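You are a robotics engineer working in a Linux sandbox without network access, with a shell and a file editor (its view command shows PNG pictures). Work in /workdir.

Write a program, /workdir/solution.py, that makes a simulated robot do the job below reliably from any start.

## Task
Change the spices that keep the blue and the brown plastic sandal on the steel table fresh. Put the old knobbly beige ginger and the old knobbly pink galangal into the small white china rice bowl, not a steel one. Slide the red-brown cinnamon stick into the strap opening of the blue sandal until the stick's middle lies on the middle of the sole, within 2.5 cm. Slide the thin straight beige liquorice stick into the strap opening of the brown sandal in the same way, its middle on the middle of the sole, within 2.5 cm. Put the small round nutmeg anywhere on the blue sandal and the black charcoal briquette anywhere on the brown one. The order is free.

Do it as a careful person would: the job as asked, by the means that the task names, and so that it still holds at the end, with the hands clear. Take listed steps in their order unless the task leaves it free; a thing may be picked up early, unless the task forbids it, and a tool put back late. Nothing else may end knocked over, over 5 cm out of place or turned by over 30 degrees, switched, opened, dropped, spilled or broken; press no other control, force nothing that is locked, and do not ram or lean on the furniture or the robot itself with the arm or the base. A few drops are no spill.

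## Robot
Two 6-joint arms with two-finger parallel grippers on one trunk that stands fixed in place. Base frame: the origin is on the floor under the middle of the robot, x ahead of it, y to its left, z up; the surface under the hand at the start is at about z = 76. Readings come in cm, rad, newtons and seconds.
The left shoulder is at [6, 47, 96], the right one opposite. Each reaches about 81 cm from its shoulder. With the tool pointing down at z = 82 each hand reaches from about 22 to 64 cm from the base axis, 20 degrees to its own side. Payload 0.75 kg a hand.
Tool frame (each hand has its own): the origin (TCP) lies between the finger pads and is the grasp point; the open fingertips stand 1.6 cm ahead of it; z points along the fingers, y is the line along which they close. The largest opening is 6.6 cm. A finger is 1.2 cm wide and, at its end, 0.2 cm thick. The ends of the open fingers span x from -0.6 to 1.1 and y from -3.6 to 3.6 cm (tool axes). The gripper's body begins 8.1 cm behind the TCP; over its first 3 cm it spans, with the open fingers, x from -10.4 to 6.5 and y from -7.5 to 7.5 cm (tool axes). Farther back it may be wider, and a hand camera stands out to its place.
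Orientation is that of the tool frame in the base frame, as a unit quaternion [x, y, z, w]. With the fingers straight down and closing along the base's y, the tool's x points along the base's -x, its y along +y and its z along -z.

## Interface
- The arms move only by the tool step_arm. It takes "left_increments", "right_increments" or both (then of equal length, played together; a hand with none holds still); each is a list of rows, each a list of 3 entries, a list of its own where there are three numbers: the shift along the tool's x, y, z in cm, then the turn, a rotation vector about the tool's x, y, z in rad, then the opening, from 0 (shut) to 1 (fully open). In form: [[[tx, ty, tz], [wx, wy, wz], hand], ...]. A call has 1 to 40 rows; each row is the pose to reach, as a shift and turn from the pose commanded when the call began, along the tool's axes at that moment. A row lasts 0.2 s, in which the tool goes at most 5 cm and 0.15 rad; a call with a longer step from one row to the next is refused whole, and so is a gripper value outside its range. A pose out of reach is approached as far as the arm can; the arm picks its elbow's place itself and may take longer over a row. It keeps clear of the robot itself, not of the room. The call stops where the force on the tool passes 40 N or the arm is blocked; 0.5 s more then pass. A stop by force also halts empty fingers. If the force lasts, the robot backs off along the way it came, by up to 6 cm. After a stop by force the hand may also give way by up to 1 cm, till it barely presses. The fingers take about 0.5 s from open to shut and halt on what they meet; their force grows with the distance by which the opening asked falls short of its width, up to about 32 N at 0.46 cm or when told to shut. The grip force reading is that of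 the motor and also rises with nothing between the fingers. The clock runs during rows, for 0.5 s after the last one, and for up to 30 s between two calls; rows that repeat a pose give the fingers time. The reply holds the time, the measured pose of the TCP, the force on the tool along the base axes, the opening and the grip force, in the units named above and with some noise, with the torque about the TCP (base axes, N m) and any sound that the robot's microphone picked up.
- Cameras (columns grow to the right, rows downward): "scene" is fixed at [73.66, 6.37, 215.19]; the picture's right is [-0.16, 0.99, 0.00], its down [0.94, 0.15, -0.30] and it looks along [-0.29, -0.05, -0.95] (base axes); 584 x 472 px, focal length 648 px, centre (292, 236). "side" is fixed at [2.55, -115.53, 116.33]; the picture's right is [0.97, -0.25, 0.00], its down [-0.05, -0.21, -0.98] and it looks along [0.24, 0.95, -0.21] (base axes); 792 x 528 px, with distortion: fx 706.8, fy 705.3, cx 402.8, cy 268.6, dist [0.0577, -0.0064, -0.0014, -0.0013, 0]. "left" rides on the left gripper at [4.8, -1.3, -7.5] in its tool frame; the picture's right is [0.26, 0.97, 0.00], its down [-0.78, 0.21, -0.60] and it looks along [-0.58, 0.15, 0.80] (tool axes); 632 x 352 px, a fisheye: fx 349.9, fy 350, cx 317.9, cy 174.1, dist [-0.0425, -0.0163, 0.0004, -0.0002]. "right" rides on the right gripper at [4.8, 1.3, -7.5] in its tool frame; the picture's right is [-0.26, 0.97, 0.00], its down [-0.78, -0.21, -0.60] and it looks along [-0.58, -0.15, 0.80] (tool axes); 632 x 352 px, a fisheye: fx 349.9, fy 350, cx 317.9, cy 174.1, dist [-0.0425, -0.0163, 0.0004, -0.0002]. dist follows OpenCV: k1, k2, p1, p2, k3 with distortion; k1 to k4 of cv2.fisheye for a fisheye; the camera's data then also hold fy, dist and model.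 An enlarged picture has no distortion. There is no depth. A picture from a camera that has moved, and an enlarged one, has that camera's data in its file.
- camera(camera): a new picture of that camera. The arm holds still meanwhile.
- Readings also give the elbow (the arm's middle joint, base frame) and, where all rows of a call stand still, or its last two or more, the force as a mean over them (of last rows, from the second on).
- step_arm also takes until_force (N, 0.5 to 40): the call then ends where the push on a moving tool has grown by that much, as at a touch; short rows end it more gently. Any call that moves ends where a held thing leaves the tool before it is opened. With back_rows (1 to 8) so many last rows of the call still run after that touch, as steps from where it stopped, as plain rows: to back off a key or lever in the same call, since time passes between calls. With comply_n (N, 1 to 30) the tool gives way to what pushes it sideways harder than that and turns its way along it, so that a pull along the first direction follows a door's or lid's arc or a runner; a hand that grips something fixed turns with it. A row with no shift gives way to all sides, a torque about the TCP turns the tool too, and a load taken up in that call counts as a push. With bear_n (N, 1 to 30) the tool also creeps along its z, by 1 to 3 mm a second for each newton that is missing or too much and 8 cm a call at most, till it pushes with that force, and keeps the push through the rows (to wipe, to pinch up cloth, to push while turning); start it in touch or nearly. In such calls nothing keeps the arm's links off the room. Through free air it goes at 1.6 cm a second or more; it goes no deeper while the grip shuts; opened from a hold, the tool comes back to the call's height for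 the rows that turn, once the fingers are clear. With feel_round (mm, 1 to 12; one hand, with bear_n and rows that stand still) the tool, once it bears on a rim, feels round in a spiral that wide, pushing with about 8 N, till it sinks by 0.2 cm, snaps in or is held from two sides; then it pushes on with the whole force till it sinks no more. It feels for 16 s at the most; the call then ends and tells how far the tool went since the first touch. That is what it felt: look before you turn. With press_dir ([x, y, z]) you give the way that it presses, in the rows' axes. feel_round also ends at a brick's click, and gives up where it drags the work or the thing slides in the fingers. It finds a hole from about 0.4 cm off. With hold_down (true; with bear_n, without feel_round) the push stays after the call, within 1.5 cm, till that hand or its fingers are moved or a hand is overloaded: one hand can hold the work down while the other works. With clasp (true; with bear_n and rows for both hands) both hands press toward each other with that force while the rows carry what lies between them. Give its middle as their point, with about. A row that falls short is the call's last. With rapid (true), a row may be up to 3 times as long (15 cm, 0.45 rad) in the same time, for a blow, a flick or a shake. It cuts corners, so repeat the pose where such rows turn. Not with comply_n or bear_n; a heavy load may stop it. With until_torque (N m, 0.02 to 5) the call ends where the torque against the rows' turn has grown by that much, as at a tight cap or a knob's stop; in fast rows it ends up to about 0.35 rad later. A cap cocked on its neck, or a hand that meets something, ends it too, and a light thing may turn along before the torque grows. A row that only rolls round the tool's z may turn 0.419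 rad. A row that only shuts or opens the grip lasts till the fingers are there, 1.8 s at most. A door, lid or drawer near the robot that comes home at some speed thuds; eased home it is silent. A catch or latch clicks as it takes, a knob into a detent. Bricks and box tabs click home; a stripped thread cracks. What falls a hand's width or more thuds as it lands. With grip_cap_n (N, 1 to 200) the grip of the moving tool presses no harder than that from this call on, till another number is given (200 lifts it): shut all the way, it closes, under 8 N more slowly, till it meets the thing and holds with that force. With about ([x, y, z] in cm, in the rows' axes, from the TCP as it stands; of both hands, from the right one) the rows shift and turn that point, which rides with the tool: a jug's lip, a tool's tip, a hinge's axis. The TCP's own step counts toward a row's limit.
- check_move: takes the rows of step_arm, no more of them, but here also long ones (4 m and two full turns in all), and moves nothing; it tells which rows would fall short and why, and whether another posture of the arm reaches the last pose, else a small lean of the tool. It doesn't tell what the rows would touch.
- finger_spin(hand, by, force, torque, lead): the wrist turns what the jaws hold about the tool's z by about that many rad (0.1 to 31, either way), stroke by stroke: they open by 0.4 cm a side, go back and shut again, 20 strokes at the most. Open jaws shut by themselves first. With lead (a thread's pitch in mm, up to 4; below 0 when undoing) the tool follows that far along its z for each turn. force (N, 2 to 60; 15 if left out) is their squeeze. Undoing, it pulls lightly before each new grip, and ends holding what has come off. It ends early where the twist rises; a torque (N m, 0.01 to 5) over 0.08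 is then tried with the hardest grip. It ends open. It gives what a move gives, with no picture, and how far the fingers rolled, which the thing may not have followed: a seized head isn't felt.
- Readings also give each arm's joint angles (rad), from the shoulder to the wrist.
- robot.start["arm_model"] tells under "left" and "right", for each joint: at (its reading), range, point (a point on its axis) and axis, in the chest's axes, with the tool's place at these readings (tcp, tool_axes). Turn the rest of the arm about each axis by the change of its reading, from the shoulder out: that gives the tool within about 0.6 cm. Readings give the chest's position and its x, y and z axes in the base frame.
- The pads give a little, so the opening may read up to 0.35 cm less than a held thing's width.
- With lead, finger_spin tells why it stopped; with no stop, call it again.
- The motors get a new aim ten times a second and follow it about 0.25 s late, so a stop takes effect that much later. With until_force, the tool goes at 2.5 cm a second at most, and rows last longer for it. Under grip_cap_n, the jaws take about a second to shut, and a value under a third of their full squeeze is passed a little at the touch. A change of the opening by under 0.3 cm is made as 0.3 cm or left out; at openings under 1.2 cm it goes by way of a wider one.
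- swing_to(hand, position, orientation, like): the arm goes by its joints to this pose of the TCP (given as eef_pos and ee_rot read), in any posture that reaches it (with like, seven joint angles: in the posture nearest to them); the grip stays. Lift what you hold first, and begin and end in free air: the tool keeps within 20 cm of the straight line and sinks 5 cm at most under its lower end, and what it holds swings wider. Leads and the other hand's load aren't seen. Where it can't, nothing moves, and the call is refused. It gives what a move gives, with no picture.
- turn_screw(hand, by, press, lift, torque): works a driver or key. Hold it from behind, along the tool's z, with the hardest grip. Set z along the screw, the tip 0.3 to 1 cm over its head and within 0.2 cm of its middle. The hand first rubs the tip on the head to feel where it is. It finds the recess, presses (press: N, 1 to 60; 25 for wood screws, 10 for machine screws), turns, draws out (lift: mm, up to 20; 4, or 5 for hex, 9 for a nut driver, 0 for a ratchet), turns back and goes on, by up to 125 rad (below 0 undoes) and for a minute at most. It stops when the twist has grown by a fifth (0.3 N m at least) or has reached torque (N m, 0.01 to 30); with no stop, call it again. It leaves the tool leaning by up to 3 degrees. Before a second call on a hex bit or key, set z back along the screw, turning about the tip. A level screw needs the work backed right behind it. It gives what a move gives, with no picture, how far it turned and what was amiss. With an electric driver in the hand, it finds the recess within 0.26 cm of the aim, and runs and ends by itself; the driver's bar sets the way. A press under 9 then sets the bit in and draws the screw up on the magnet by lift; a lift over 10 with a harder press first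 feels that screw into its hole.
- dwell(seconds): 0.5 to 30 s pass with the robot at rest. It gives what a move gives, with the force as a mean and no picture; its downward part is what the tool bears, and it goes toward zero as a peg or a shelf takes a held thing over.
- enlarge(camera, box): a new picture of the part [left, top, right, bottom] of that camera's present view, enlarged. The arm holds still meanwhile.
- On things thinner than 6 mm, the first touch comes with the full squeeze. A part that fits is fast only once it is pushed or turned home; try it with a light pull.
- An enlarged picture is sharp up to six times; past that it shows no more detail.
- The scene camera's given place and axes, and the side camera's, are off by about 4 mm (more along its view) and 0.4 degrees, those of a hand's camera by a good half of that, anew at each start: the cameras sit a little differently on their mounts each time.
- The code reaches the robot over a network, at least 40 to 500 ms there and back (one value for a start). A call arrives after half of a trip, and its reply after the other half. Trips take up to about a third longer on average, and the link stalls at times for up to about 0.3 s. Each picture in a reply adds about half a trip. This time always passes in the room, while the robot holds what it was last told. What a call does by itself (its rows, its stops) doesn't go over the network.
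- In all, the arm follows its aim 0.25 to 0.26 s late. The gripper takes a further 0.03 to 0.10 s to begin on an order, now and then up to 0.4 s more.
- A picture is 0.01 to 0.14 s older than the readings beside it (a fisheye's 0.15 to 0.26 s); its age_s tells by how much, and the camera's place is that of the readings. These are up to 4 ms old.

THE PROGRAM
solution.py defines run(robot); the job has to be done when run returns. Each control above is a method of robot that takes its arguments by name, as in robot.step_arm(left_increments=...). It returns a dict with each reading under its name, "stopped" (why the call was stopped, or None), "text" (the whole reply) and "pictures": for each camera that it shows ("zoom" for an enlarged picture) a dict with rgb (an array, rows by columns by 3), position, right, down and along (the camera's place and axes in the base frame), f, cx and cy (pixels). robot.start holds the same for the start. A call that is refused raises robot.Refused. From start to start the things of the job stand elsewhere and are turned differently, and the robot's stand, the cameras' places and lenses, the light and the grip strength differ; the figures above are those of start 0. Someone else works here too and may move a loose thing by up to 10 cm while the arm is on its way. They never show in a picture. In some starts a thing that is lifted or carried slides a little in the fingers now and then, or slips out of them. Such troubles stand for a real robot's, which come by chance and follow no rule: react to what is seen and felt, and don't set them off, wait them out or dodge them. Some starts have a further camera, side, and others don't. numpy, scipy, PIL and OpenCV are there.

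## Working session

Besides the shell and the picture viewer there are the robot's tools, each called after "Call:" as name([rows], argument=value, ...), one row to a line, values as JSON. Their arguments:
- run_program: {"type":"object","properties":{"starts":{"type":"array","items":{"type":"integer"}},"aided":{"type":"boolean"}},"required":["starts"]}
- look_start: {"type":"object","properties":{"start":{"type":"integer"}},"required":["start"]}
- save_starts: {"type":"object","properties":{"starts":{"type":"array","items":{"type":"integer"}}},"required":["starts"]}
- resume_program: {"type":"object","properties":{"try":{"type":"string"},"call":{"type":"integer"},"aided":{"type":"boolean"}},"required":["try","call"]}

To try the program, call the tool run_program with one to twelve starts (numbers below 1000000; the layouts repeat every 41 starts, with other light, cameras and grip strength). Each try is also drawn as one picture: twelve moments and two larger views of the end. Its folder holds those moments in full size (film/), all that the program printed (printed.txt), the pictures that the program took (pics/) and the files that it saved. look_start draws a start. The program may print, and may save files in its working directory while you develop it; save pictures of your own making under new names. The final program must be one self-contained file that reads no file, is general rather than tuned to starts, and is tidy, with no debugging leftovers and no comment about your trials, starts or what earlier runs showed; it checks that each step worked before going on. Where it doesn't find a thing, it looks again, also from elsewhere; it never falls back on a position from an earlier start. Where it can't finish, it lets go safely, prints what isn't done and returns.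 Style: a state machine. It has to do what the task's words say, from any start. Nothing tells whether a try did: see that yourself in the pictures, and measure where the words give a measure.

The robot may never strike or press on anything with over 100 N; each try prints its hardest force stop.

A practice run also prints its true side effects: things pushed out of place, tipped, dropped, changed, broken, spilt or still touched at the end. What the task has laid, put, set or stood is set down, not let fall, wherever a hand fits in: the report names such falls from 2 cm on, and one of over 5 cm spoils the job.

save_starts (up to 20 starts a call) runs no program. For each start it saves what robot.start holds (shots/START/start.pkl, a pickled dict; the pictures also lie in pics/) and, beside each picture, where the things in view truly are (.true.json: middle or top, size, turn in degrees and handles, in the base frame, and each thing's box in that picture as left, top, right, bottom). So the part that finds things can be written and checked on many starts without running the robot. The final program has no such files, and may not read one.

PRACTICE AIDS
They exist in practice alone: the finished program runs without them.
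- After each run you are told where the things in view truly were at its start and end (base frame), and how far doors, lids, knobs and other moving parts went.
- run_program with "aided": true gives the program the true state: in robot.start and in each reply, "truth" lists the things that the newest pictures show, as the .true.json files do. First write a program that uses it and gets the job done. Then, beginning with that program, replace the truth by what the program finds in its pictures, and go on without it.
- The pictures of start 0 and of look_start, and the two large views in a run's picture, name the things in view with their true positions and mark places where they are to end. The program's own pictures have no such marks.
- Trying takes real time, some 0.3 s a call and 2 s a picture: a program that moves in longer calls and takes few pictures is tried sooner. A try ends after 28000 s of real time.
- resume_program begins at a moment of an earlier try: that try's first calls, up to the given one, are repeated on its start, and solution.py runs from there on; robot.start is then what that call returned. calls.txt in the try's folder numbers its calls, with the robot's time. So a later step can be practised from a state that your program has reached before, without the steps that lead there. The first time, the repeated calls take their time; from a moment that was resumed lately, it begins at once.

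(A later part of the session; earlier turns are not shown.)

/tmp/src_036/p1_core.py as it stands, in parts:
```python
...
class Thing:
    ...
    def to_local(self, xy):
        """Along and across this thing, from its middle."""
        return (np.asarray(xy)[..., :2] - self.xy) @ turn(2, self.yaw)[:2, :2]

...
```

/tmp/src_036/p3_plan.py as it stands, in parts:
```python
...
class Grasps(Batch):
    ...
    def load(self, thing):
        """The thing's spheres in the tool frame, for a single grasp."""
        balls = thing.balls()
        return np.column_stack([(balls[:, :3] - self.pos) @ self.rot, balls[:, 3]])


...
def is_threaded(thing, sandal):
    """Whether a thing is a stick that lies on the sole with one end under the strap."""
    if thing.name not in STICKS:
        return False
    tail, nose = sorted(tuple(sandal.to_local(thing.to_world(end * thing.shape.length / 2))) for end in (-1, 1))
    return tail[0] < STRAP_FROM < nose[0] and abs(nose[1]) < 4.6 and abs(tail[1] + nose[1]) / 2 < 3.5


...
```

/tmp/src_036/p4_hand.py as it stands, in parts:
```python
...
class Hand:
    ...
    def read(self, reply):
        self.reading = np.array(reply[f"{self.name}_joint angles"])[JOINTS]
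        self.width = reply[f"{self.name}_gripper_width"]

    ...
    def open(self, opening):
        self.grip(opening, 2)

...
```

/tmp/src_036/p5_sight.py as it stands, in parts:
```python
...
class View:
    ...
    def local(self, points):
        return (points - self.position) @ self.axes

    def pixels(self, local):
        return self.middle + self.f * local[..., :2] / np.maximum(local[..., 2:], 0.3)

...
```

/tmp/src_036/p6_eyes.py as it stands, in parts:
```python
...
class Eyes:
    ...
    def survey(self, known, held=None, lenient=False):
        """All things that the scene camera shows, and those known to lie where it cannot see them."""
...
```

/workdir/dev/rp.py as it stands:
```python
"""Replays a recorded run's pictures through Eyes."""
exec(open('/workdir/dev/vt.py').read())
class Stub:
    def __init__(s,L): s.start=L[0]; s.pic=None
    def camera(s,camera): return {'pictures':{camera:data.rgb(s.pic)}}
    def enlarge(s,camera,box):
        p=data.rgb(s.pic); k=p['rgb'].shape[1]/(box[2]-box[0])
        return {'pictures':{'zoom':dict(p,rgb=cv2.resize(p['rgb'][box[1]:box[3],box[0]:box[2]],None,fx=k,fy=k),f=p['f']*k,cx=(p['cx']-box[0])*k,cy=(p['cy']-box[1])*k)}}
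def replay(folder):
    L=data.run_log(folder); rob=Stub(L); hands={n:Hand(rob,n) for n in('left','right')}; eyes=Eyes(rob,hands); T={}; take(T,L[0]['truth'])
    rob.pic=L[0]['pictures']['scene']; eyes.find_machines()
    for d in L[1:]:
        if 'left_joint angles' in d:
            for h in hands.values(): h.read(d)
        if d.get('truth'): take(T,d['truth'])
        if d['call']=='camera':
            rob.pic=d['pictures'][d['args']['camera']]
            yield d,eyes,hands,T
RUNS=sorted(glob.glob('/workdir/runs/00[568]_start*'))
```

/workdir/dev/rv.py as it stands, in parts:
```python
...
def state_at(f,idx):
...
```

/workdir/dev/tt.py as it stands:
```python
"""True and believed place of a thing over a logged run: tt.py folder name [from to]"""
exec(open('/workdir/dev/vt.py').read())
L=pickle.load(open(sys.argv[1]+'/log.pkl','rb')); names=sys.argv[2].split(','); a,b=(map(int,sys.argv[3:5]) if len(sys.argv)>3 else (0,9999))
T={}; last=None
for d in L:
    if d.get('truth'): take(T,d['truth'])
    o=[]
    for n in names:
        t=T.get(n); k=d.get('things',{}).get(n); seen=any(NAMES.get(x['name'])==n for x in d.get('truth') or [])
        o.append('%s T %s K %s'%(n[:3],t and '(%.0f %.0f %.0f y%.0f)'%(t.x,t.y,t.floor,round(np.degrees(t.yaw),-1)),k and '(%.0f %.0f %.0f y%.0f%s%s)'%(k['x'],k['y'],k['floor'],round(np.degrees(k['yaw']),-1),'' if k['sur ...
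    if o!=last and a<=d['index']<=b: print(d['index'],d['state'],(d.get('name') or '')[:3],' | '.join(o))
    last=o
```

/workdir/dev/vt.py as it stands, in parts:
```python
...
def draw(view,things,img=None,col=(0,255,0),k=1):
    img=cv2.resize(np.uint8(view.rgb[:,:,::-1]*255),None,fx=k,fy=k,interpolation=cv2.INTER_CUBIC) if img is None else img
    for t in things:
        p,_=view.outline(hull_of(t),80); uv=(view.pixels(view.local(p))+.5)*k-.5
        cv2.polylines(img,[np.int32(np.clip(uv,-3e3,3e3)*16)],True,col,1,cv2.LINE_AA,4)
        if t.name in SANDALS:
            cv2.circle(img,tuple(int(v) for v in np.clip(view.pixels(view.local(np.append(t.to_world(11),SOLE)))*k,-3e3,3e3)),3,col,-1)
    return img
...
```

Call:
run_program(starts=[1321,1316,1323,1325,1327,1328,1329,1330], aided=true)

```text
start 1321: the program ran to its end; ended at 617 s after 229 calls; force stops 0; side effects: none; picture: runs/037_start1321/film.png
truly, at the start (base frame, cm): ginger piece middle [47.3, -22.3, 78.8], turned -171.0 degrees; green-flowered rice bowl middle [34.0, 18.3, 78.8], turned 168.0 degrees; galangal piece middle [64.0, 2.3, 78.9], turned 3.0 degrees; cinnamon piece middle [36.2, -32.4, 76.5], turned -180.0 degrees; plastic sandal middle [54.4, -21.2, 79.0], turned 9.0 degrees; liquorice piece middle [31.1, -11.5, 76.5], turned 180.0 degrees; plastic sandal middle [56.8, 1.6, 79.0], turned -177.0 degrees; nutmeg middle [30.7, -18.1, 76.9], turned 73.0 degrees; charcoal briquette middle [54.6, 11.6, 80.5], turned -41.0 degrees; sugar cane press wheel middle [61.4, 15.0, 103.4], turned to 0.0 degrees (shut 0.0, open 360.0); sugar cane press upper roller middle [61.4, 28.0, 105.5], turned to 0.0 degrees (shut 0.0, open 360.0); ice shaver spiked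 plate middle [58.4, -44.0, 106.5], turned to 0.0 degrees (shut 0.0, open 360.0); sugar cane press lower roller middle [61.4, 28.0, 96.8], turned to -0.0 degrees (shut 0.0, open 360.0); glass mug middle [51.6, 28.0, 82.2], turned -180.0 degrees; ice shaver clamp middle [58.4, -44.0, 119.4], slid to 0.0 (shut 0.0, open 8.5); green-flowered soup bowl middle [56.9, -44.0, 81.1], turned 90.0 degrees
truly, at the end (base frame, cm): ginger piece middle [35.4, 17.4, 79.3], turned -136.0 degrees; green-flowered rice bowl middle [34.0, 18.2, 78.8], turned 170.0 degrees; galangal piece middle [33.7, 18.4, 77.7], turned 26.0 degrees; cinnamon piece middle [54.8, -21.1, 78.3], turned 10.0 degrees; plastic sandal middle [54.5, -21.4, 79.0], turned 10.0 degrees; liquorice piece middle [57.1, 1.7, 78.3], turned 15.0 degrees; plastic sandal middle [56.4, 1.2, 79.0], turned -179.0 degrees; nutmeg middle [46.6, -22.8, 78.7], turned 73.0 degrees; charcoal briquette middle [46.7, 1.5, 82.3], turned -88.0 degrees; ice shaver spiked plate middle [58.4, -44.0, 106.5], turned to 0.0 degrees (shut 0.0, open 360.0); ice shaver clamp middle [58.4, -44.0, 119.4], slid to 0.0 (shut 0.0, open 8.5); glass mug middle [51.6, 28.0, 82.2], turned -180.0 degrees; ice shaver wheel middle [58.4, -57.4, 116.0], turned to 0.0 degrees (shut 0.0, open 360.0); green-flowered soup bowl middle [56.9, -44.0, 81.1], turned 90.0 degrees; sugar cane press upper roller middle [61.4, 28.0, 105.5], turned to 0.0 degrees (shut 0.0, open 360.0); sugar cane press lower roller middle [61.4, 28.0, 96.8], turned to -0.0 degrees (shut 0.0, open 360.0)
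truly, parts that move: sugar cane press wheel turns from 0 (shut) to 360 (open) degrees: 0 at the start, 0 to 0 on the way, 0 at the end; sugar cane press upper roller turns from 0 (shut) to 360 (open) degrees: 0 at the start, 0 to 0 on the way, 0 at the end; ice shaver spiked plate turns from 0 (shut) to 360 (open) degrees: 0 at the start, 0 to 0 on the way, 0 at the end; sugar cane press lower roller turns from 0 (shut) to 360 (open) degrees: -0 at the start, -0 to -0 on the way, -0 at the end; ice shaver clamp slides from 0 (shut) to 85 (open) mm: 0 at the start, 0 to 0 on the way, 0 at the end; ice shaver wheel turns from 0 (shut) to 360 (open) degrees: 0 at the start, 0 to 0 on the way, 0 at the end
carry interrupted: stopped in row 11 (right hand): the held thing left the tool; the commanded pose is now the measured one
all six things are in place

start 1316: the program ran to its end; ended at 566 s after 208 calls; force stops 0; side effects: none; picture: runs/037_start1316/film.png
truly, at the start (base frame, cm): ginger piece middle [58.6, -10.6, 78.8], turned 7.0 degrees; green-flowered rice bowl middle [37.3, 38.0, 78.8], turned 105.0 degrees; galangal piece middle [54.6, 9.8, 78.9], turned -163.0 degrees; cinnamon piece middle [39.4, -26.2, 76.5], turned -180.0 degrees; plastic sandal middle [51.4, -11.4, 79.0], turned -173.0 degrees; liquorice piece middle [33.2, 15.3, 76.5], turned 180.0 degrees; plastic sandal middle [61.4, 12.3, 79.0], turned 17.0 degrees; nutmeg middle [30.0, -14.6, 76.9], turned -115.0 degrees; charcoal briquette middle [53.8, 24.4, 80.5], turned -95.0 degrees; coconut grater burr middle [54.4, -80.0, 97.0], turned to 0.0 degrees (shut 0.0, open 360.0); steel bowl middle [51.9, -80.0, 79.1], turned 90.0 degrees; coconut half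 middle [49.4, -57.0, 78.5], turned 90.0 degrees; coconut grater middle [69.9, -80.0, 92.0], turned -90.0 degrees; coconut grater switch middle [74.3, -80.0, 103.5], turned to -9.0 degrees (shut -9.0, open 9.0); sugar cane press wheel middle [61.4, 30.0, 103.4], turned to 0.0 degrees (shut 0.0, open 360.0); coconut half middle [64.4, -57.0, 78.5], turned 90.0 degrees
truly, at the end (base frame, cm): ginger piece middle [35.5, 38.2, 79.0], turned 69.0 degrees; green-flowered rice bowl middle [37.3, 38.0, 78.8], turned 105.0 degrees; galangal piece middle [37.7, 37.6, 77.6], turned -113.0 degrees; cinnamon piece middle [51.4, -11.3, 78.3], turned 7.0 degrees; plastic sandal middle [51.5, -11.6, 79.0], turned -174.0 degrees; liquorice piece middle [61.8, 12.2, 78.3], turned 14.0 degrees; plastic sandal middle [61.4, 12.4, 79.0], turned 17.0 degrees; nutmeg middle [60.2, -11.1, 78.7], turned 46.0 degrees; charcoal briquette middle [53.0, 10.5, 82.3], turned -174.0 degrees; glass mug middle [51.6, 43.0, 82.2], turned -180.0 degrees; ice shaver wheel middle [58.4, -42.4, 116.0], turned to 0.0 degrees (shut 0.0, open 360.0); ice shaver spiked plate middle [58.4, -29.0, 106.5], turned to 0.0 degrees (shut 0.0, open 360.0); sugar cane press upper roller middle [61.4, 43.0, 105.5], turned to 0.0 degrees (shut 0.0, open 360.0); coconut half middle [49.4, -57.0, 78.5], turned 90.0 degrees; sugar cane press lower roller middle [61.4, 43.0, 96.8], turned to -0.0 degrees (shut 0.0, open 360.0); sugar cane press wheel middle [61.4, 30.0, 103.4], turned to 0.0 degrees (shut 0.0, open 360.0)
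truly, parts that move: coconut grater burr turns from 0 (shut) to 360 (open) degrees: 0 at the start, 0 to 0 on the way, 0 at the end; coconut grater switch turns from -9 (shut) to 9 (open) degrees: -9 at the start, -9 to -9 on the way, -9 at the end; sugar cane press wheel turns from 0 (shut) to 360 (open) degrees: 0 at the start, 0 to 0 on the way, 0 at the end; ice shaver wheel turns from 0 (shut) to 360 (open) degrees: 0 at the start, 0 to 0 on the way, 0 at the end; sugar cane press upper roller turns from 0 (shut) to 360 (open) degrees: 0 at the start, 0 to 0 on the way, 0 at the end; ice shaver spiked plate turns from 0 (shut) to 360 (open) degrees: 0 at the start, 0 to 0 on the way, 0 at the end; sugar cane press lower roller turns from 0 (shut) to 360 (open) degrees: -0 at the start, -0 to -0 on the way, -0 at the end; ice shaver clamp slides from 0 (shut) to 85 (open) mm: 0 at the start, 0 to 0 on the way, 0 at the end
all six things are in place

start 1323: the program ran to its end; ended at 379 s after 175 calls; force stops 0; side effects: none; picture: runs/037_start1323/film.png
truly, at the start (base frame, cm): ginger piece middle [42.5, -3.1, 78.8], turned -169.0 degrees; green-flowered rice bowl middle [39.0, 35.5, 78.8], turned 179.0 degrees; galangal piece middle [44.0, 13.7, 78.9], turned -180.0 degrees; cinnamon piece middle [38.6, -27.0, 76.5], turned -180.0 degrees; plastic sandal middle [49.6, -1.7, 79.0], turned 11.0 degrees; liquorice piece middle [30.6, 6.0, 76.5], turned -180.0 degrees; plastic sandal middle [51.2, 14.0, 79.0], turned 0.0 degrees; nutmeg middle [28.3, -7.0, 76.9], turned -98.0 degrees; charcoal briquette middle [59.0, 24.2, 80.5], turned -124.0 degrees; ice shaver spiked plate middle [58.4, -29.0, 106.5], turned to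 0.0 degrees (shut 0.0, open 360.0); sugar cane press wheel middle [61.4, 30.1, 103.4], turned to 0.0 degrees (shut 0.0, open 360.0); ice shaver clamp middle [58.4, -29.0, 119.4], slid to 0.0 (shut 0.0, open 8.5); green-flowered soup bowl middle [56.9, -29.0, 81.1], turned 90.0 degrees; sugar cane press upper roller middle [61.4, 43.0, 105.5], turned to 0.0 degrees (shut 0.0, open 360.0); sugar cane press lower roller middle [61.4, 43.0, 96.8], turned to -0.0 degrees (shut 0.0, open 360.0); glass mug middle [51.6, 43.0, 82.2], turned -180.0 degrees
truly, at the end (base frame, cm): ginger piece middle [38.0, 36.7, 78.8], turned -135.0 degrees; green-flowered rice bowl middle [39.0, 35.5, 78.8], turned 179.0 degrees; galangal piece middle [39.6, 35.2, 77.7], turned -140.0 degrees; cinnamon piece middle [49.3, -1.4, 78.3], turned -169.0 degrees; plastic sandal middle [49.7, -1.7, 79.0], turned 11.0 degrees; liquorice piece middle [51.6, 13.9, 78.3], turned -2.0 degrees; plastic sandal middle [51.2, 14.0, 79.0], turned 0.0 degrees; nutmeg middle [41.6, -3.1, 78.7], turned 50.0 degrees; charcoal briquette middle [42.8, 14.7, 82.3], turned -176.0 degrees; glass mug middle [51.6, 43.0, 82.2], turned -180.0 degrees; ice shaver spiked plate middle [58.4, -29.0, 106.5], turned to 0.0 degrees (shut 0.0, open 360.0); sugar cane press lower roller middle [61.4, 43.0, 96.8], turned to -0.0 degrees (shut 0.0, open 360.0); coconut half middle [49.4, -57.0, 78.5], turned 90.0 degrees; sugar cane press wheel middle [61.4, 30.1, 103.4], turned to -0.0 degrees (shut 0.0, open 360.0); ice shaver clamp middle [58.4, -29.0, 119.4], slid to 0.0 (shut 0.0, open 8.5); green-flowered soup bowl middle [56.9, -29.0, 81.1], turned 90.0 degrees
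truly, parts that move: ice shaver spiked plate turns from 0 (shut) to 360 (open) degrees: 0 at the start, 0 to 0 on the way, 0 at the end; sugar cane press wheel turns from 0 (shut) to 360 (open) degrees: 0 at the start, 0 to 0 on the way, -0 at the end; ice shaver clamp slides from 0 (shut) to 85 (open) mm: 0 at the start, 0 to 0 on the way, 0 at the end; sugar cane press upper roller turns from 0 (shut) to 360 (open) degrees: 0 at the start, 0 to 0 on the way, 0 at the end; sugar cane press lower roller turns from 0 (shut) to 360 (open) degrees: -0 at the start, -0 to -0 on the way, -0 at the end; ice shaver wheel turns from 0 (shut) to 360 (open) degrees: 0 at the start, 0 to 0 on the way, 0 at the end
all six things are in place

start 1325: the program ran to its end; ended at 390 s after 175 calls; force stops 0; side effects: none; picture: runs/037_start1325/film.png
truly, at the start (base frame, cm): ginger piece middle [44.0, -3.0, 78.8], turned -180.0 degrees; green-flowered rice bowl middle [34.4, 36.2, 78.8], turned -144.0 degrees; galangal piece middle [65.9, 11.9, 78.9], turned -59.0 degrees; cinnamon piece middle [37.5, -29.0, 76.5], turned -180.0 degrees; plastic sandal middle [51.3, -3.0, 79.0], turned 0.0 degrees; liquorice piece middle [29.5, 0.5, 76.5], turned -180.0 degrees; plastic sandal middle [61.9, 17.9, 79.0], turned 121.0 degrees; nutmeg middle [34.6, -19.7, 76.9], turned -43.0 degrees; charcoal briquette middle [40.8, 17.1, 80.5], turned -161.0 degrees; ice shaver spiked plate middle [58.4, -29.0, 106.5], turned to 0.0 degrees (shut 0.0, open 360.0); sugar cane press wheel middle [61.4, 30.1, 103.4], turned to 0.0 degrees (shut 0.0, open 360.0); ice shaver clamp middle [58.4, -29.0, 119.4], slid to 0.0 (shut 0.0, open 8.5); green-flowered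 soup bowl middle [56.9, -29.0, 81.1], turned 90.0 degrees; glass mug middle [51.6, 43.0, 82.2], turned -180.0 degrees; ice shaver wheel middle [58.4, -42.4, 116.0], turned to 0.0 degrees (shut 0.0, open 360.0); sugar cane press lower roller middle [61.4, 43.0, 96.8], turned to -0.0 degrees (shut 0.0, open 360.0)
truly, at the end (base frame, cm): ginger piece middle [36.0, 36.1, 79.5], turned -100.0 degrees; green-flowered rice bowl middle [34.4, 36.1, 78.8], turned -143.0 degrees; galangal piece middle [33.9, 35.9, 77.8], turned -5.0 degrees; cinnamon piece middle [51.8, -3.1, 78.3], turned -179.0 degrees; plastic sandal middle [51.2, -3.2, 79.0], turned 1.0 degrees; liquorice piece middle [62.7, 17.5, 78.3], turned -54.0 degrees; plastic sandal middle [61.8, 17.9, 79.0], turned 121.0 degrees; nutmeg middle [43.5, -3.5, 78.7], turned 138.0 degrees; charcoal briquette middle [66.1, 10.4, 82.3], turned 123.0 degrees; glass mug middle [51.6, 43.0, 82.2], turned -180.0 degrees; ice shaver wheel middle [58.4, -42.4, 116.0], turned to 0.0 degrees (shut 0.0, open 360.0); ice shaver spiked plate middle [58.4, -29.0, 106.5], turned to 0.0 degrees (shut 0.0, open 360.0); sugar cane press upper roller middle [61.4, 43.0, 105.5], turned to 0.0 degrees (shut 0.0, open 360.0); sugar cane press lower roller middle [61.4, 43.0, 96.8], turned to -0.0 degrees (shut 0.0, open 360.0); coconut half middle [49.4, -57.0, 78.5], turned 90.0 degrees; sugar cane press wheel middle [61.4, 30.1, 103.4], turned to 0.0 degrees (shut 0.0, open 360.0)
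truly, parts that move: ice shaver spiked plate turns from 0 (shut) to 360 (open) degrees: 0 at the start, 0 to 0 on the way, 0 at the end; sugar cane press wheel turns from 0 (shut) to 360 (open) degrees: 0 at the start, 0 to 0 on the way, 0 at the end; ice shaver clamp slides from 0 (shut) to 85 (open) mm: 0 at the start, 0 to 0 on the way, 0 at the end; ice shaver wheel turns from 0 (shut) to 360 (open) degrees: 0 at the start, 0 to 0 on the way, 0 at the end; sugar cane press lower roller turns from 0 (shut) to 360 (open) degrees: -0 at the start, -0 to -0 on the way, -0 at the end; sugar cane press upper roller turns from 0 (shut) to 360 (open) degrees: 0 at the start, 0 to 0 on the way, 0 at the end
not done: liquorice

start 1327: the program ran to its end; ended at 398 s after 178 calls; force stops 0; side effects: none; picture: runs/037_start1327/film.png
truly, at the start (base frame, cm): ginger piece middle [64.0, -17.0, 78.8], turned -9.0 degrees; green-flowered rice bowl middle [38.4, 15.9, 78.8], turned -103.0 degrees; galangal piece middle [42.6, -2.5, 78.9], turned -180.0 degrees; cinnamon piece middle [32.6, -17.5, 76.5], turned -180.0 degrees; plastic sandal middle [56.9, -15.9, 79.0], turned 171.0 degrees; liquorice piece middle [35.8, -10.3, 76.5], turned 180.0 degrees; plastic sandal middle [49.9, -2.1, 79.0], turned 0.0 degrees; nutmeg middle [35.6, -24.8, 76.9], turned -42.0 degrees; charcoal briquette middle [52.5, 7.4, 80.5], turned 45.0 degrees; sugar cane press wheel middle [61.4, 15.0, 103.4], turned to 0.0 degrees (shut 0.0, open 360.0); sugar cane press upper roller middle [61.4, 28.0, 105.5], turned to 0.0 degrees (shut 0.0, open 360.0); sugar cane press lower roller middle [61.4, 28.0, 96.8], turned to -0.0 degrees (shut 0.0, open 360.0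); glass mug middle [51.6, 28.0, 82.2], turned -180.0 degrees; ice shaver spiked plate middle [58.4, -44.0, 106.5], turned to 0.0 degrees (shut 0.0, open 360.0); ice shaver clamp middle [58.4, -44.0, 119.4], slid to 0.0 (shut 0.0, open 8.5)
truly, at the end (base frame, cm): ginger piece middle [40.3, 15.4, 79.4], turned 78.0 degrees; green-flowered rice bowl middle [38.4, 15.9, 78.8], turned -103.0 degrees; galangal piece middle [38.2, 15.6, 77.7], turned -158.0 degrees; cinnamon piece middle [56.7, -15.7, 78.3], turned -10.0 degrees; plastic sandal middle [56.9, -16.0, 79.0], turned 170.0 degrees; liquorice piece middle [49.8, -2.7, 78.3], turned -178.0 degrees; plastic sandal middle [49.9, -2.1, 79.0], turned 0.0 degrees; nutmeg middle [64.9, -17.9, 78.7], turned -171.0 degrees; charcoal briquette middle [41.8, -2.2, 82.3], turned -30.0 degrees; ice shaver spiked plate middle [58.4, -44.0, 106.5], turned to 0.0 degrees (shut 0.0, open 360.0); ice shaver clamp middle [58.4, -44.0, 119.4], slid to 0.0 (shut 0.0, open 8.5); glass mug middle [51.6, 28.0, 82.2], turned -180.0 degrees; green-flowered soup bowl middle [56.9, -44.0, 81.1], turned 90.0 degrees; sugar cane press upper roller middle [61.4, 28.0, 105.5], turned to 0.0 degrees (shut 0.0, open 360.0); sugar cane press lower roller middle [61.4, 28.0, 96.8], turned to -0.0 degrees (shut 0.0, open 360.0)
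truly, parts that move: sugar cane press wheel turns from 0 (shut) to 360 (open) degrees: 0 at the start, 0 to 0 on the way, 0 at the end; sugar cane press upper roller turns from 0 (shut) to 360 (open) degrees: 0 at the start, 0 to 0 on the way, 0 at the end; sugar cane press lower roller turns from 0 (shut) to 360 (open) degrees: -0 at the start, -0 to -0 on the way, -0 at the end; ice shaver spiked plate turns from 0 (shut) to 360 (open) degrees: 0 at the start, 0 to 0 on the way, 0 at the end; ice shaver clamp slides from 0 (shut) to 85 (open) mm: 0 at the start, 0 to 0 on the way, 0 at the end; ice shaver wheel turns from 0 (shut) to 360 (open) degrees: 0 at the start, 0 to 0 on the way, 0 at the end
all six things are in place

start 1328: the program ran to its end; ended at 569 s after 250 calls; force stops 0; side effects: none; picture: runs/037_start1328/film.png
truly, at the start (base frame, cm): ginger piece middle [70.0, -17.3, 78.8], turned -12.0 degrees; green-flowered rice bowl middle [42.5, 27.9, 78.8], turned 173.0 degrees; galangal piece middle [53.9, -0.2, 78.9], turned -1.0 degrees; cinnamon piece middle [37.7, -35.6, 76.5], turned -180.0 degrees; plastic sandal middle [62.9, -15.8, 79.0], turned 168.0 degrees; liquorice piece middle [37.9, -8.1, 76.5], turned -180.0 degrees; plastic sandal middle [46.7, -0.4, 79.0], turned 179.0 degrees; nutmeg middle [35.1, -32.0, 76.9], turned 39.0 degrees; charcoal briquette middle [40.8, 11.8, 80.5], turned 9.0 degrees; sugar cane press wheel middle [66.4, 15.1, 103.4], turned to 0.0 degrees (shut 0.0, open 360.0); glass mug middle [56.6, 28.0, 82.2], turned -180.0 degrees; sugar cane press lower roller middle [66.4, 28.0, 96.8], turned to -0.0 degrees (shut 0.0, open 360.0); sugar cane press upper roller middle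 [66.4, 28.0, 105.5], turned to 0.0 degrees (shut 0.0, open 360.0); ice shaver spiked plate middle [63.4, -44.0, 106.5], turned to 0.0 degrees (shut 0.0, open 360.0); ice shaver clamp middle [63.4, -44.0, 119.4], slid to 0.0 (shut 0.0, open 8.5)
truly, at the end (base frame, cm): ginger piece middle [43.0, 26.9, 79.6], turned -143.0 degrees; green-flowered rice bowl middle [42.2, 27.9, 78.8], turned 179.0 degrees; galangal piece middle [41.9, 27.3, 77.6], turned 173.0 degrees; cinnamon piece middle [63.1, -16.3, 78.3], turned 168.0 degrees; plastic sandal middle [62.4, -16.1, 79.0], turned 169.0 degrees; liquorice piece middle [46.8, -0.5, 78.3], turned -3.0 degrees; plastic sandal middle [46.6, -0.7, 79.0], turned 178.0 degrees; nutmeg middle [52.8, -14.1, 78.7], turned -158.0 degrees; charcoal briquette middle [54.4, -1.0, 82.3], turned -21.0 degrees; ice shaver spiked plate middle [63.4, -44.0, 106.5], turned to 0.0 degrees (shut 0.0, open 360.0); glass mug middle [56.6, 28.0, 82.2], turned -180.0 degrees; ice shaver clamp middle [63.4, -44.0, 119.4], slid to 0.0 (shut 0.0, open 8.5); green-flowered soup bowl middle [61.9, -44.0, 81.1], turned 90.0 degrees; sugar cane press upper roller middle [66.4, 28.0, 105.5], turned to 0.0 degrees (shut 0.0, open 360.0)
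truly, parts that move: sugar cane press wheel turns from 0 (shut) to 360 (open) degrees: 0 at the start, 0 to 0 on the way, 0 at the end; sugar cane press lower roller turns from 0 (shut) to 360 (open) degrees: -0 at the start, -0 to -0 on the way, -0 at the end; sugar cane press upper roller turns from 0 (shut) to 360 (open) degrees: 0 at the start, 0 to 0 on the way, 0 at the end; ice shaver spiked plate turns from 0 (shut) to 360 (open) degrees: 0 at the start, 0 to 0 on the way, 0 at the end; ice shaver clamp slides from 0 (shut) to 85 (open) mm: 0 at the start, 0 to 0 on the way, 0 at the end; ice shaver wheel turns from 0 (shut) to 360 (open) degrees: 0 at the start, 0 to 0 on the way, 0 at the end
all six things are in place

start 1329: the program ran to its end; ended at 404 s after 184 calls; force stops 0; side effects: none; picture: runs/037_start1329/film.png
truly, at the start (base frame, cm): ginger piece middle [52.5, -27.1, 78.8], turned 1.0 degrees; green-flowered rice bowl middle [36.5, 6.2, 78.8], turned -126.0 degrees; galangal piece middle [56.8, -10.0, 78.9], turned -93.0 degrees; cinnamon piece middle [38.5, -41.6, 76.5], turned -180.0 degrees; plastic sandal middle [45.2, -27.2, 79.0], turned -179.0 degrees; liquorice piece middle [40.2, -19.2, 76.5], turned 180.0 degrees; plastic sandal middle [56.8, -2.8, 79.0], turned 87.0 degrees; nutmeg middle [30.5, -37.1, 76.9], turned 112.0 degrees; charcoal briquette middle [45.9, -8.5, 80.5], turned 170.0 degrees; ice shaver spiked plate middle [58.4, -49.0, 106.5], turned to 0.0 degrees (shut 0.0, open 360.0); ice shaver clamp middle [58.4, -49.0, 119.4], slid to 0.0 (shut 0.0, open 8.5); sugar cane press wheel middle [61.4, 10.0, 103.4], turned to -0.1 degrees (shut 0.0, open 360.0); ice shaver wheel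 middle [58.4, -62.4, 116.0], turned to 0.0 degrees (shut 0.0, open 360.0); green-flowered soup bowl middle [56.9, -49.0, 81.1], turned 90.0 degrees; glass mug middle [51.6, 23.0, 82.2], turned -180.0 degrees; sugar cane press lower roller middle [61.4, 23.0, 96.8], turned to -0.1 degrees (shut 0.0, open 360.0)
truly, at the end (base frame, cm): ginger piece middle [38.5, 5.8, 79.3], turned -118.0 degrees; green-flowered rice bowl middle [36.5, 6.2, 78.8], turned -126.0 degrees; galangal piece middle [36.3, 6.0, 77.7], turned -153.0 degrees; cinnamon piece middle [44.7, -27.6, 78.3], turned 2.0 degrees; plastic sandal middle [45.3, -27.2, 79.0], turned -179.0 degrees; liquorice piece middle [56.6, -2.3, 78.3], turned -96.0 degrees; plastic sandal middle [56.8, -2.7, 79.0], turned 87.0 degrees; nutmeg middle [53.7, -27.5, 78.7], turned 112.0 degrees; charcoal briquette middle [55.0, -11.6, 82.3], turned -175.0 degrees; ice shaver spiked plate middle [58.4, -49.0, 106.5], turned to 0.0 degrees (shut 0.0, open 360.0); ice shaver clamp middle [58.4, -49.0, 119.4], slid to 0.0 (shut 0.0, open 8.5); green-flowered soup bowl middle [56.9, -49.0, 81.1], turned 90.0 degrees; glass mug middle [51.6, 23.0, 82.2], turned -180.0 degrees; ice shaver wheel middle [58.4, -62.4, 116.0], turned to 0.0 degrees (shut 0.0, open 360.0); sugar cane press upper roller middle [61.4, 23.0, 105.5], turned to 0.1 degrees (shut 0.0, open 360.0); sugar cane press lower roller middle [61.4, 23.0, 96.8], turned to -0.1 degrees (shut 0.0, open 360.0)
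truly, parts that move: ice shaver spiked plate turns from 0 (shut) to 360 (open) degrees: 0 at the start, 0 to 0 on the way, 0 at the end; ice shaver clamp slides from 0 (shut) to 85 (open) mm: 0 at the start, 0 to 0 on the way, 0 at the end; sugar cane press wheel turns from 0 (shut) to 360 (open) degrees: -0.1 at the start, -0.1 to -0.1 on the way, -0.1 at the end; ice shaver wheel turns from 0 (shut) to 360 (open) degrees: 0 at the start, 0 to 0 on the way, 0 at the end; sugar cane press lower roller turns from 0 (shut) to 360 (open) degrees: -0.1 at the start, -0.1 to -0.1 on the way, -0.1 at the end; sugar cane press upper roller turns from 0 (shut) to 360 (open) degrees: 0.1 at the start, 0.1 to 0.1 on the way, 0.1 at the end
all six things are in place

start 1330: the program ran to its end; ended at 517 s after 209 calls; force stops 0; side effects: none; picture: runs/037_start1330/film.png
truly, at the start (base frame, cm): ginger piece middle [61.3, -19.0, 78.8], turned -173.0 degrees; green-flowered rice bowl middle [41.0, 26.8, 78.8], turned -20.0 degrees; galangal piece middle [54.9, -3.3, 78.9], turned 175.0 degrees; cinnamon piece middle [44.7, -40.2, 76.5], turned -180.0 degrees; plastic sandal middle [68.4, -18.1, 79.0], turned 7.0 degrees; liquorice piece middle [42.6, -7.5, 76.5], turned 180.0 degrees; plastic sandal middle [62.1, -3.6, 79.0], turned -5.0 degrees; nutmeg middle [40.4, -19.5, 76.9], turned 10.0 degrees; charcoal briquette middle [56.4, 7.7, 80.5], turned -152.0 degrees; sugar cane press wheel middle [66.4, 15.0, 103.4], turned to 0.0 degrees (shut 0.0, open 360.0); ice shaver spiked plate middle [63.4, -44.0, 106.5], turned to 0.0 degrees (shut 0.0, open 360.0); ice shaver clamp middle [63.4, -44.0, 119.4], slid to 0.0 (shut 0.0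, open 8.5); glass mug middle [56.6, 28.0, 82.2], turned -180.0 degrees; sugar cane press upper roller middle [66.4, 28.0, 105.5], turned to 0.0 degrees (shut 0.0, open 360.0); sugar cane press lower roller middle [66.4, 28.0, 96.8], turned to -0.0 degrees (shut 0.0, open 360.0)
truly, at the end (base frame, cm): ginger piece middle [39.9, 27.7, 79.2], turned 39.0 degrees; green-flowered rice bowl middle [41.0, 26.8, 78.8], turned -20.0 degrees; galangal piece middle [41.5, 26.5, 77.7], turned -120.0 degrees; cinnamon piece middle [68.7, -18.1, 78.3], turned -175.0 degrees; plastic sandal middle [68.5, -17.8, 79.0], turned 7.0 degrees; liquorice piece middle [61.9, -3.7, 78.3], turned -175.0 degrees; plastic sandal middle [62.1, -3.7, 79.0], turned -5.0 degrees; nutmeg middle [60.7, -18.9, 78.7], turned -172.0 degrees; charcoal briquette middle [54.1, -2.8, 82.3], turned 173.0 degrees; ice shaver spiked plate middle [63.4, -44.0, 106.5], turned to 0.0 degrees (shut 0.0, open 360.0); ice shaver clamp middle [63.4, -44.0, 119.4], slid to 0.0 (shut 0.0, open 8.5); glass mug middle [56.6, 28.0, 82.2], turned -180.0 degrees; ice shaver wheel middle [63.4, -57.4, 116.0], turned to 0.0 degrees (shut 0.0, open 360.0); green-flowered soup bowl middle [61.9, -44.0, 81.1], turned 90.0 degrees; sugar cane press upper roller middle [66.4, 28.0, 105.5], turned to 0.0 degrees (shut 0.0, open 360.0); sugar cane press lower roller middle [66.4, 28.0, 96.8], turned to -0.0 degrees (shut 0.0, open 360.0)
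truly, parts that move: sugar cane press wheel turns from 0 (shut) to 360 (open) degrees: 0 at the start, 0 to 0 on the way, 0 at the end; ice shaver spiked plate turns from 0 (shut) to 360 (open) degrees: 0 at the start, 0 to 0 on the way, 0 at the end; ice shaver clamp slides from 0 (shut) to 85 (open) mm: 0 at the start, 0 to 0 on the way, 0 at the end; sugar cane press upper roller turns from 0 (shut) to 360 (open) degrees: 0 at the start, 0 to 0 on the way, 0 at the end; sugar cane press lower roller turns from 0 (shut) to 360 (open) degrees: -0 at the start, -0 to -0 on the way, -0 at the end; ice shaver wheel turns from 0 (shut) to 360 (open) degrees: 0 at the start, 0 to 0 on the way, 0 at the end
all six things are in place
```

```bash
cd /workdir; cat runs/037_start1325/states.txt | cut -c1-110; python3 dev/tt.py runs/037_start1325 liquorice | tail -30
```

```text
6 t8 cpu0.3 START->SURVEY None r [ 24.  -42.9 103.1] w6.60
7 t8 cpu6.9 SURVEY->CALIBRATE None r [ 24.  -42.9 103.1] w6.60
17 t54 cpu5.4 CALIBRATE->SURVEY None r [ 24.  -43.  102.8] w6.60
18 t54 cpu0.6 SURVEY->CHOOSE None r [ 24.  -43.  102.8] w6.60
18 t54 cpu1.5 CHOOSE->APPROACH galangal l [ 24.   43.  103.1] w6.60 cost 7.5 stop False
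19 t62 cpu0.1 APPROACH->AIM galangal l [62.2 10.8 85.2] w6.30
21 t62 cpu0.9 AIM->GRASP galangal l [61.9 10.7 84.9] w6.30
28 t80 cpu0.0 GRASP->CARRY galangal l [62.7 11.3 85.4] w2.54
30 t91 cpu0.3 CARRY->CHECK_GOAL galangal l [33.1 33.7 87.7] w2.34
32 t91 cpu1.0 CHECK_GOAL->PLACE galangal l [33.4 33.9 87.7] w2.34
37 t101 cpu0.0 PLACE->CONFIRM galangal l [32.7 34.4 87.4] w4.52
38 t101 cpu0.1 CONFIRM->WITHDRAW galangal l [32.7 34.4 87.4] w4.52
40 t106 cpu0.1 WITHDRAW->SURVEY galangal l [ 24.   43.1 103. ] w4.52
41 t106 cpu0.7 SURVEY->CHOOSE galangal l [ 24.   43.1 103. ] w4.52
41 t106 cpu0.1 CHOOSE->APPROACH ginger l [ 24.   43.1 103. ] w4.52 cost 1.5 stop False
43 t117 cpu0.1 APPROACH->AIM ginger l [40.  -3.9 84.3] w5.84
45 t117 cpu0.8 AIM->GRASP ginger l [39.8 -4.4 84.5] w5.84
51 t133 cpu0.0 GRASP->CARRY ginger l [39.9 -3.8 84.4] w2.24
53 t143 cpu0.1 CARRY->CHECK_GOAL ginger l [34.2 32.8 88.7] w2.24
55 t143 cpu0.9 CHECK_GOAL->PLACE ginger l [34.3 33.  88.7] w2.24
60 t154 cpu0.0 PLACE->CONFIRM ginger l [33.9 32.6 88.6] w4.46
61 t154 cpu0.2 CONFIRM->WITHDRAW ginger l [33.9 32.6 88.6] w4.46
63 t162 cpu0.1 WITHDRAW->SURVEY ginger l [ 23.9  43.1 103. ] w4.46
64 t162 cpu0.6 SURVEY->CHOOSE ginger l [ 23.9  43.1 103. ] w4.46
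64 t162 cpu0.8 CHOOSE->APPROACH liquorice l [ 23.9  43.1 103. ] w4.46 cost 4.8 stop False
66 t174 cpu0.1 APPROACH->AIM liquorice l [30.4 -0.6 81. ] w4.03
68 t174 cpu0.6 AIM->GRASP liquorice l [30.4 -0.8 80.9] w4.03
75 t189 cpu0.0 GRASP->CARRY liquorice l [30.3 -0.5 81. ] w1.19
77 t199 cpu0.1 CARRY->CHECK_GOAL liquorice l [64.1 11.5 85. ] w1.09
79 t199 cpu0.6 CHECK_GOAL->PLACE liquorice l [64.1 11.6 84.9] w1.09
88 t218 cpu0.0 PLACE->CONFIRM liquorice l [64.1 11.7 85. ] w2.48
89 t218 cpu0.1 CONFIRM->WITHDRAW liquorice l [64.1 11.7 85. ] w2.48
91 t226 cpu0.1 WITHDRAW->SURVEY liquorice l [ 24.1  43.  102.8] w2.48
92 t226 cpu0.7 SURVEY->CHOOSE liquorice l [ 24.1  43.  102.8] w2.48
92 t226 cpu0.0 CHOOSE->APPROACH cinnamon r [ 24.  -43.  102.8] w6.60 cost 0.6 stop False
93 t230 cpu0.0 APPROACH->AIM cinnamon r [ 33.8 -30.1  83.8] w4.19
95 t230 cpu0.8 AIM->GRASP cinnamon r [ 33.8 -30.1  83.9] w4.19
103 t246 cpu0.0 GRASP->CARRY cinnamon r [ 33.4 -30.   83.6] w1.39
104 t250 cpu0.0 CARRY->CHECK_GOAL cinnamon r [43.7 -4.5 84. ] w1.35
106 t250 cpu0.7 CHECK_GOAL->PLACE cinnamon r [43.7 -4.5 83.9] w1.35
118 t270 cpu0.0 PLACE->CONFIRM cinnamon r [44.  -4.4 84.1] w2.87
119 t270 cpu0.1 CONFIRM->WITHDRAW cinnamon r [44.  -4.4 84.1] w2.87
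121 t276 cpu0.1 WITHDRAW->SURVEY cinnamon r [ 24.1 -43.  102.9] w2.87
122 t276 cpu0.7 SURVEY->CHOOSE cinnamon r [ 24.1 -43.  102.9] w2.87
122 t276 cpu0.1 CHOOSE->APPROACH nutmeg r [ 24.1 -43.  102.9] w2.87 cost 0.0 stop False
124 t287 cpu0.1 APPROACH->AIM nutmeg r [ 34.8 -20.8  83.9] w4.75
126 t287 cpu0.5 AIM->GRASP nutmeg r [ 34.8 -20.7  84. ] w4.75
131 t298 cpu0.0 GRASP->CARRY nutmeg r [ 34.9 -20.7  83.8] w2.01
133 t310 cpu0.1 CARRY->CHECK_GOAL nutmeg r [41.7 -4.4 85.5] w2.01
135 t310 cpu0.7 CHECK_GOAL->PLACE nutmeg r [41.7 -4.4 85.4] w2.01
143 t323 cpu0.0 PLACE->CONFIRM nutmeg r [42.1 -4.3 85.7] w3.50
144 t323 cpu0.1 CONFIRM->WITHDRAW nutmeg r [42.1 -4.3 85.7] w3.50
146 t329 cpu0.1 WITHDRAW->SURVEY nutmeg r [ 24.1 -43.  102.9] w3.50
147 t329 cpu0.7 SURVEY->CHOOSE nutmeg r [ 24.1 -43.  102.9] w3.50
147 t329 cpu0.1 CHOOSE->APPROACH charcoal l [ 24.1  43.  102.8] w2.48 cost 1.1 stop False
148 t337 cpu0.1 APPROACH->AIM charcoal l [38.9 13.3 88.1] w6.57
150 t337 cpu1.0 AIM->GRASP charcoal l [38.9 13.2 88.3] w6.57
155 t349 cpu0.0 GRASP->CARRY charcoal l [38.6 13.3 87.9] w3.83
157 t357 cpu0.1 CARRY->CHECK_GOAL charcoal l [62.5 10.5 89.9] w3.83
159 t357 cpu1.3 CHECK_GOAL->PLACE charcoal l [62.5 10.5 89.8] w3.83
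170 t378 cpu0.1 PLACE->CONFIRM charcoal l [62.6 10.5 90.1] w5.02
171 t378 cpu0.1 CONFIRM->WITHDRAW charcoal l [62.6 10.5 90.1] w5.02
174 t390 cpu0.2 WITHDRAW->SURVEY charcoal l [ 24.1  43.1 103. ] w5.02
175 t390 cpu5.0 SURVEY->CHOOSE charcoal l [ 24.1  43.1 103. ] w5.02
175 t390 cpu11.3 CHOOSE->MAKE_REACHABLE liquorice l [ 24.1  43.1 103. ] w5.02
175 t390 cpu24.6 MAKE_REACHABLE->CHOOSE liquorice l [ 24.1  43.1 103. ] w5.02
175 t390 cpu0.0 CHOOSE->FINISHED liquorice l [ 24.1  43.1 103. ] w5.02
0 None  liq T (30 0 76 y-180) K None
8 CALIBRATE  liq T (30 0 76 y-180) K (29 -1 76 y0)
75 GRASP liq liq T (33 0 79 y-180) K (29 -1 76 y0)
76 CARRY liq liq T (43 4 84 y-110) K (29 -1 76 y0)
77 CARRY liq liq T (64 14 82 y-50) K (29 -1 76 y0)
80 PLACE liq liq T (62 17 78 y-50) K (29 -1 76 y0)
84 PLACE liq liq T (62 17 77 y-50) K (29 -1 76 y0)
87 PLACE liq liq T (63 18 78 y-50) K (29 -1 76 y0)
88 PLACE liq liq T (63 18 78 y-50) K (62 16 78 y130 ?)
93 APPROACH cin liq T (63 18 78 y-50) K (62 16 78 y120)
```

```bash
cd /workdir; cat dev/tt.py dev/rv.py dev/sm.py
```

```text
"""True and believed place of a thing over a logged run: tt.py folder name [from to]"""
exec(open('/workdir/dev/vt.py').read())
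L=pickle.load(open(sys.argv[1]+'/log.pkl','rb')); names=sys.argv[2].split(','); a,b=(map(int,sys.argv[3:5]) if len(sys.argv)>3 else (0,9999))
T={}; last=None
for d in L:
    if d.get('truth'): take(T,d['truth'])
    o=[]
    for n in names:
        t=T.get(n); k=d.get('things',{}).get(n); seen=any(NAMES.get(x['name'])==n for x in d.get('truth') or [])
        o.append('%s T %s K %s'%(n[:3],t and '(%.0f %.0f %.0f y%.0f)'%(t.x,t.y,t.floor,round(np.degrees(t.yaw),-1)),k and '(%.0f %.0f %.0f y%.0f%s%s)'%(k['x'],k['y'],k['floor'],round(np.degrees(k['yaw']),-1),'' if k['sure'] else ' ?',' faint'*k['faint'])))
    if o!=last and a<=d['index']<=b: print(d['index'],d['state'],(d.get('name') or '')[:3],' | '.join(o))
    last=o
"""Re-views a logged picture with the logged belief: rv.py folder:index[:name] ..."""
exec(open('/workdir/dev/rp.py').read())
def state_at(f,idx):
    L=data.run_log(f); rob=Stub(L); hands={n:Hand(rob,n) for n in('left','right')}; eyes=Eyes.__new__(Eyes)
    rob.start=dict(L[0],pictures={c:data.rgb(p) for c,p in L[0]['pictures'].items()}); eyes.__init__(rob,hands)
    rob.pic=[d for d in L if d['call']=='camera'][1]['pictures']['scene']; eyes.find_machines(); T={}
    for d in L[:idx+1]:
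        if 'left_joint angles' in d:
            for h in hands.values(): h.read(d)
        if d.get('truth'): take(T,d['truth'])
    nx=L[min(idx+1,len(L)-1)]
    for n,h in hands.items(): h.correct(nx['offsets'][n][:6],nx['offsets'][n][6:]); h.load=d.get('loads',{}).get(n)
    K={n:Thing(**t) for n,t in d['things'].items()}; c=d['args']['camera']; rob.pic=d['pictures'][c]
    return d,eyes,hands,K,T,(eyes.scene() if c=='scene' else eyes.from_hand(hands[c]))
if __name__=='__main__':
  ims=[]
  for a in sys.argv[1:]:
    f,idx,*n=a.split(':'); d,eyes,hands,K,T,v=state_at('/workdir/runs/'+f,int(idx)); n=n[0] if n else d['name']
    n=[m for m in Eyes.ORDER if m.startswith(n)][0]
    if d['state'] in('CHECK_GOAL','RELOCATE'): K.pop(d['name'])
    m=near(v,K[n],K.values(),2.0); e=Evidence(v,K[n],K.values())
    img=draw(v,[m.thing],draw(v,K.values(),col=(0,0,255))); cv2.putText(img,a+' q%.2f s%.2f'%(m.quality,m.seen),(5,20),0,.7,(0,0,255),2)
    E=e.image; ch=np.hypot(E[...,1],E[...,2]) if n=='bowl' else E[...,1]
    ims+=[img,np.uint8(np.clip(np.dstack([E[...,0]*100,ch*255,ch*255*(1-(E[...,3] if n=='bowl' else 0))]),0,255))]
    print(a,d['state'],{k[:3]:'%.1f/%.1f'%(x.quality,x.seen) for k in K for x in [near(v,K[k],K.values(),1.5,.2)] if x.seen>.2})
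  tile(ims,4,'/workdir/view/a.png',.45)
"""Short account of recorded runs: sm.py folder..."""
exec(open('/workdir/dev/vt.py').read())
AB={'START':'','SURVEY':'s','CALIBRATE':'cal','SEARCH':'SEARCH','CHOOSE':'','APPROACH':'a','AIM':'i','GRASP':'g','CARRY':'c','CHECK_GOAL':'k','RELOCATE':'RELOC','PLACE':'p','CONFIRM':'','PUT_BACK':'BACK','LET_GO':'LETGO','WITHDRAW':'','SHOVE':'SHOVE','MAKE_REACHABLE':'REACH'}
for f in sys.argv[1:]:
    L=pickle.load(open(f+'/log.pkl','rb')); out=''
    for l in open(f+'/states.txt'):
        w=l.split()
        if '->' not in l or not w[0].isdigit(): continue
        a,b=w[3].split('->')
        if a=='CHOOSE': out+=' | %s %s%s%s '%(w[0],w[4][:3],(':'+w[5]+w[-3]) if b=='APPROACH' else ':'+b,'*' if w[-1]=='True' else '')
        out+=AB.get(a,a)+('!' if b=='None' else '')
    print(f.split('/')[-1],out)
    if not L[0].get('truth'): continue
    T={}; take(T,L[0]['truth']); P=dict(T); o=''
    for d in L[1:]:
        if d.get('truth'):
            take(T,d['truth'])
            for n,t in T.items():
                m=norm(t.xy-P[n].xy)
                if n!=d.get('name') and m>.5 or n in SANDALS+('bowl',) and m>.5: o+=' [%d %s %s %s %.1f]'%(d['index'],d['state'][:5],(d['name'] or '')[:3],n[:3],m)
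                if m>.5: P[n]=t
    K={n:Thing(**t) for n,t in L[-1]['things'].items()}
    print('    moved:',o); print('    sticks',[T[GOAL[n]].to_local(T[n].xy).round(1).tolist() for n in STICKS],'belief',[K[GOAL[n]].to_local(K[n].xy).round(1).tolist() for n in STICKS if n in K and GOAL[n] in K],'on sole',[round(float(sole_gap(T[GOAL[n]],*T[n].xy)),1) for n in('nutmeg','charcoal')],'bowl',[round(float(norm(T[n].xy-T['bowl'].xy)),1) for n in ROOTS])
```

```bash
cd /workdir; cat > /tmp/q.py <<'E'
exec(open('/workdir/dev/vt.py').read())
L=pickle.load(open('/workdir/runs/037_start1325/log.pkl','rb'))
for i in (146,171,174,175):
    d=L[i]; print(i,d['call'],d['state'],{n:(round(t['x'],1),round(t['y'],1),round(np.degrees(t['yaw']))) for n,t in d['things'].items() if n in('liquorice','brown sandal','charcoal')})
exec(open('/workdir/dev/rv.py').read().split("if __name__")[0])
d,eyes,hands,K,T,v=state_at('/workdir/runs/037_start1325',175)
eyes.zoom=lambda view,thing:view
F=eyes.survey(K)
for n in('liquorice','brown sandal','charcoal'): print(n,F.get(n),'\n   T',T[n])
print(F['brown sandal'].to_local(F['liquorice'].xy), is_threaded(F['liquorice'],F['brown sandal']))
img=draw(v,[F['liquorice'],F['charcoal']],draw(v,[T['liquorice']],col=(0,0,255)))
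c=v.pixels(v.local(T['liquorice'].centre)).astype(int)
raw=np.uint8(v.rgb[...,::-1]*255)
cv2.imwrite('/workdir/view/a.png',np.hstack([cv2.resize(x[c[1]-60:c[1]+60,c[0]-60:c[0]+60],None,fx=4,fy=4) for x in (raw,img)]))
E
python3 /tmp/q.py
```

```text
146 swing_to WITHDRAW {'brown sandal': (np.float64(61.4), np.float64(16.8), 121), 'liquorice': (np.float64(62.4), np.float64(16.3), 123), 'charcoal': (np.float64(40.4), np.float64(16.1), 0)}
171 camera CONFIRM {'brown sandal': (np.float64(61.4), np.float64(16.8), 121), 'liquorice': (np.float64(62.4), np.float64(16.3), 123), 'charcoal': (np.float64(65.7), np.float64(9.6), 165)}
174 swing_to WITHDRAW {'brown sandal': (np.float64(61.4), np.float64(16.8), 121), 'liquorice': (np.float64(62.4), np.float64(16.3), 123), 'charcoal': (np.float64(65.6), np.float64(9.6), 165)}
175 camera SURVEY {'brown sandal': (np.float64(61.4), np.float64(16.8), 121), 'liquorice': (np.float64(62.4), np.float64(16.3), 123), 'charcoal': (np.float64(65.6), np.float64(9.6), 165)}
liquorice Thing(name='liquorice', x=np.float64(63.248831452722065), y=np.float64(15.050954013763187), yaw=np.float64(2.1538294851436586), floor=77.8, fallen=False, sure=True, faint=False) 
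   T Thing(name='liquorice', x=62.7, y=17.5, yaw=np.float64(-0.9424777960769379), floor=77.8, fallen=False, sure=True, faint=False)
brown sandal Thing(name='brown sandal', x=np.float64(61.349999999999994), y=np.float64(16.839999999999996), yaw=np.float64(2.1083577364091495), floor=76.0, fallen=False, sure=True, faint=False) 
   T Thing(name='brown sandal', x=61.8, y=17.9, yaw=np.float64(2.111848394913139), floor=76.0, fallen=False, sure=True, faint=False)
charcoal Thing(name='charcoal', x=np.float64(65.71116006491278), y=np.float64(9.324736865782414), yaw=np.float64(2.879793265790644), floor=77.8, fallen=False, sure=True, faint=False) 
   T Thing(name='charcoal', x=66.1, y=10.4, yaw=np.float64(2.1467549799530254), floor=77.8, fallen=False, sure=True, faint=False)
[-2.51 -0.71] False
```

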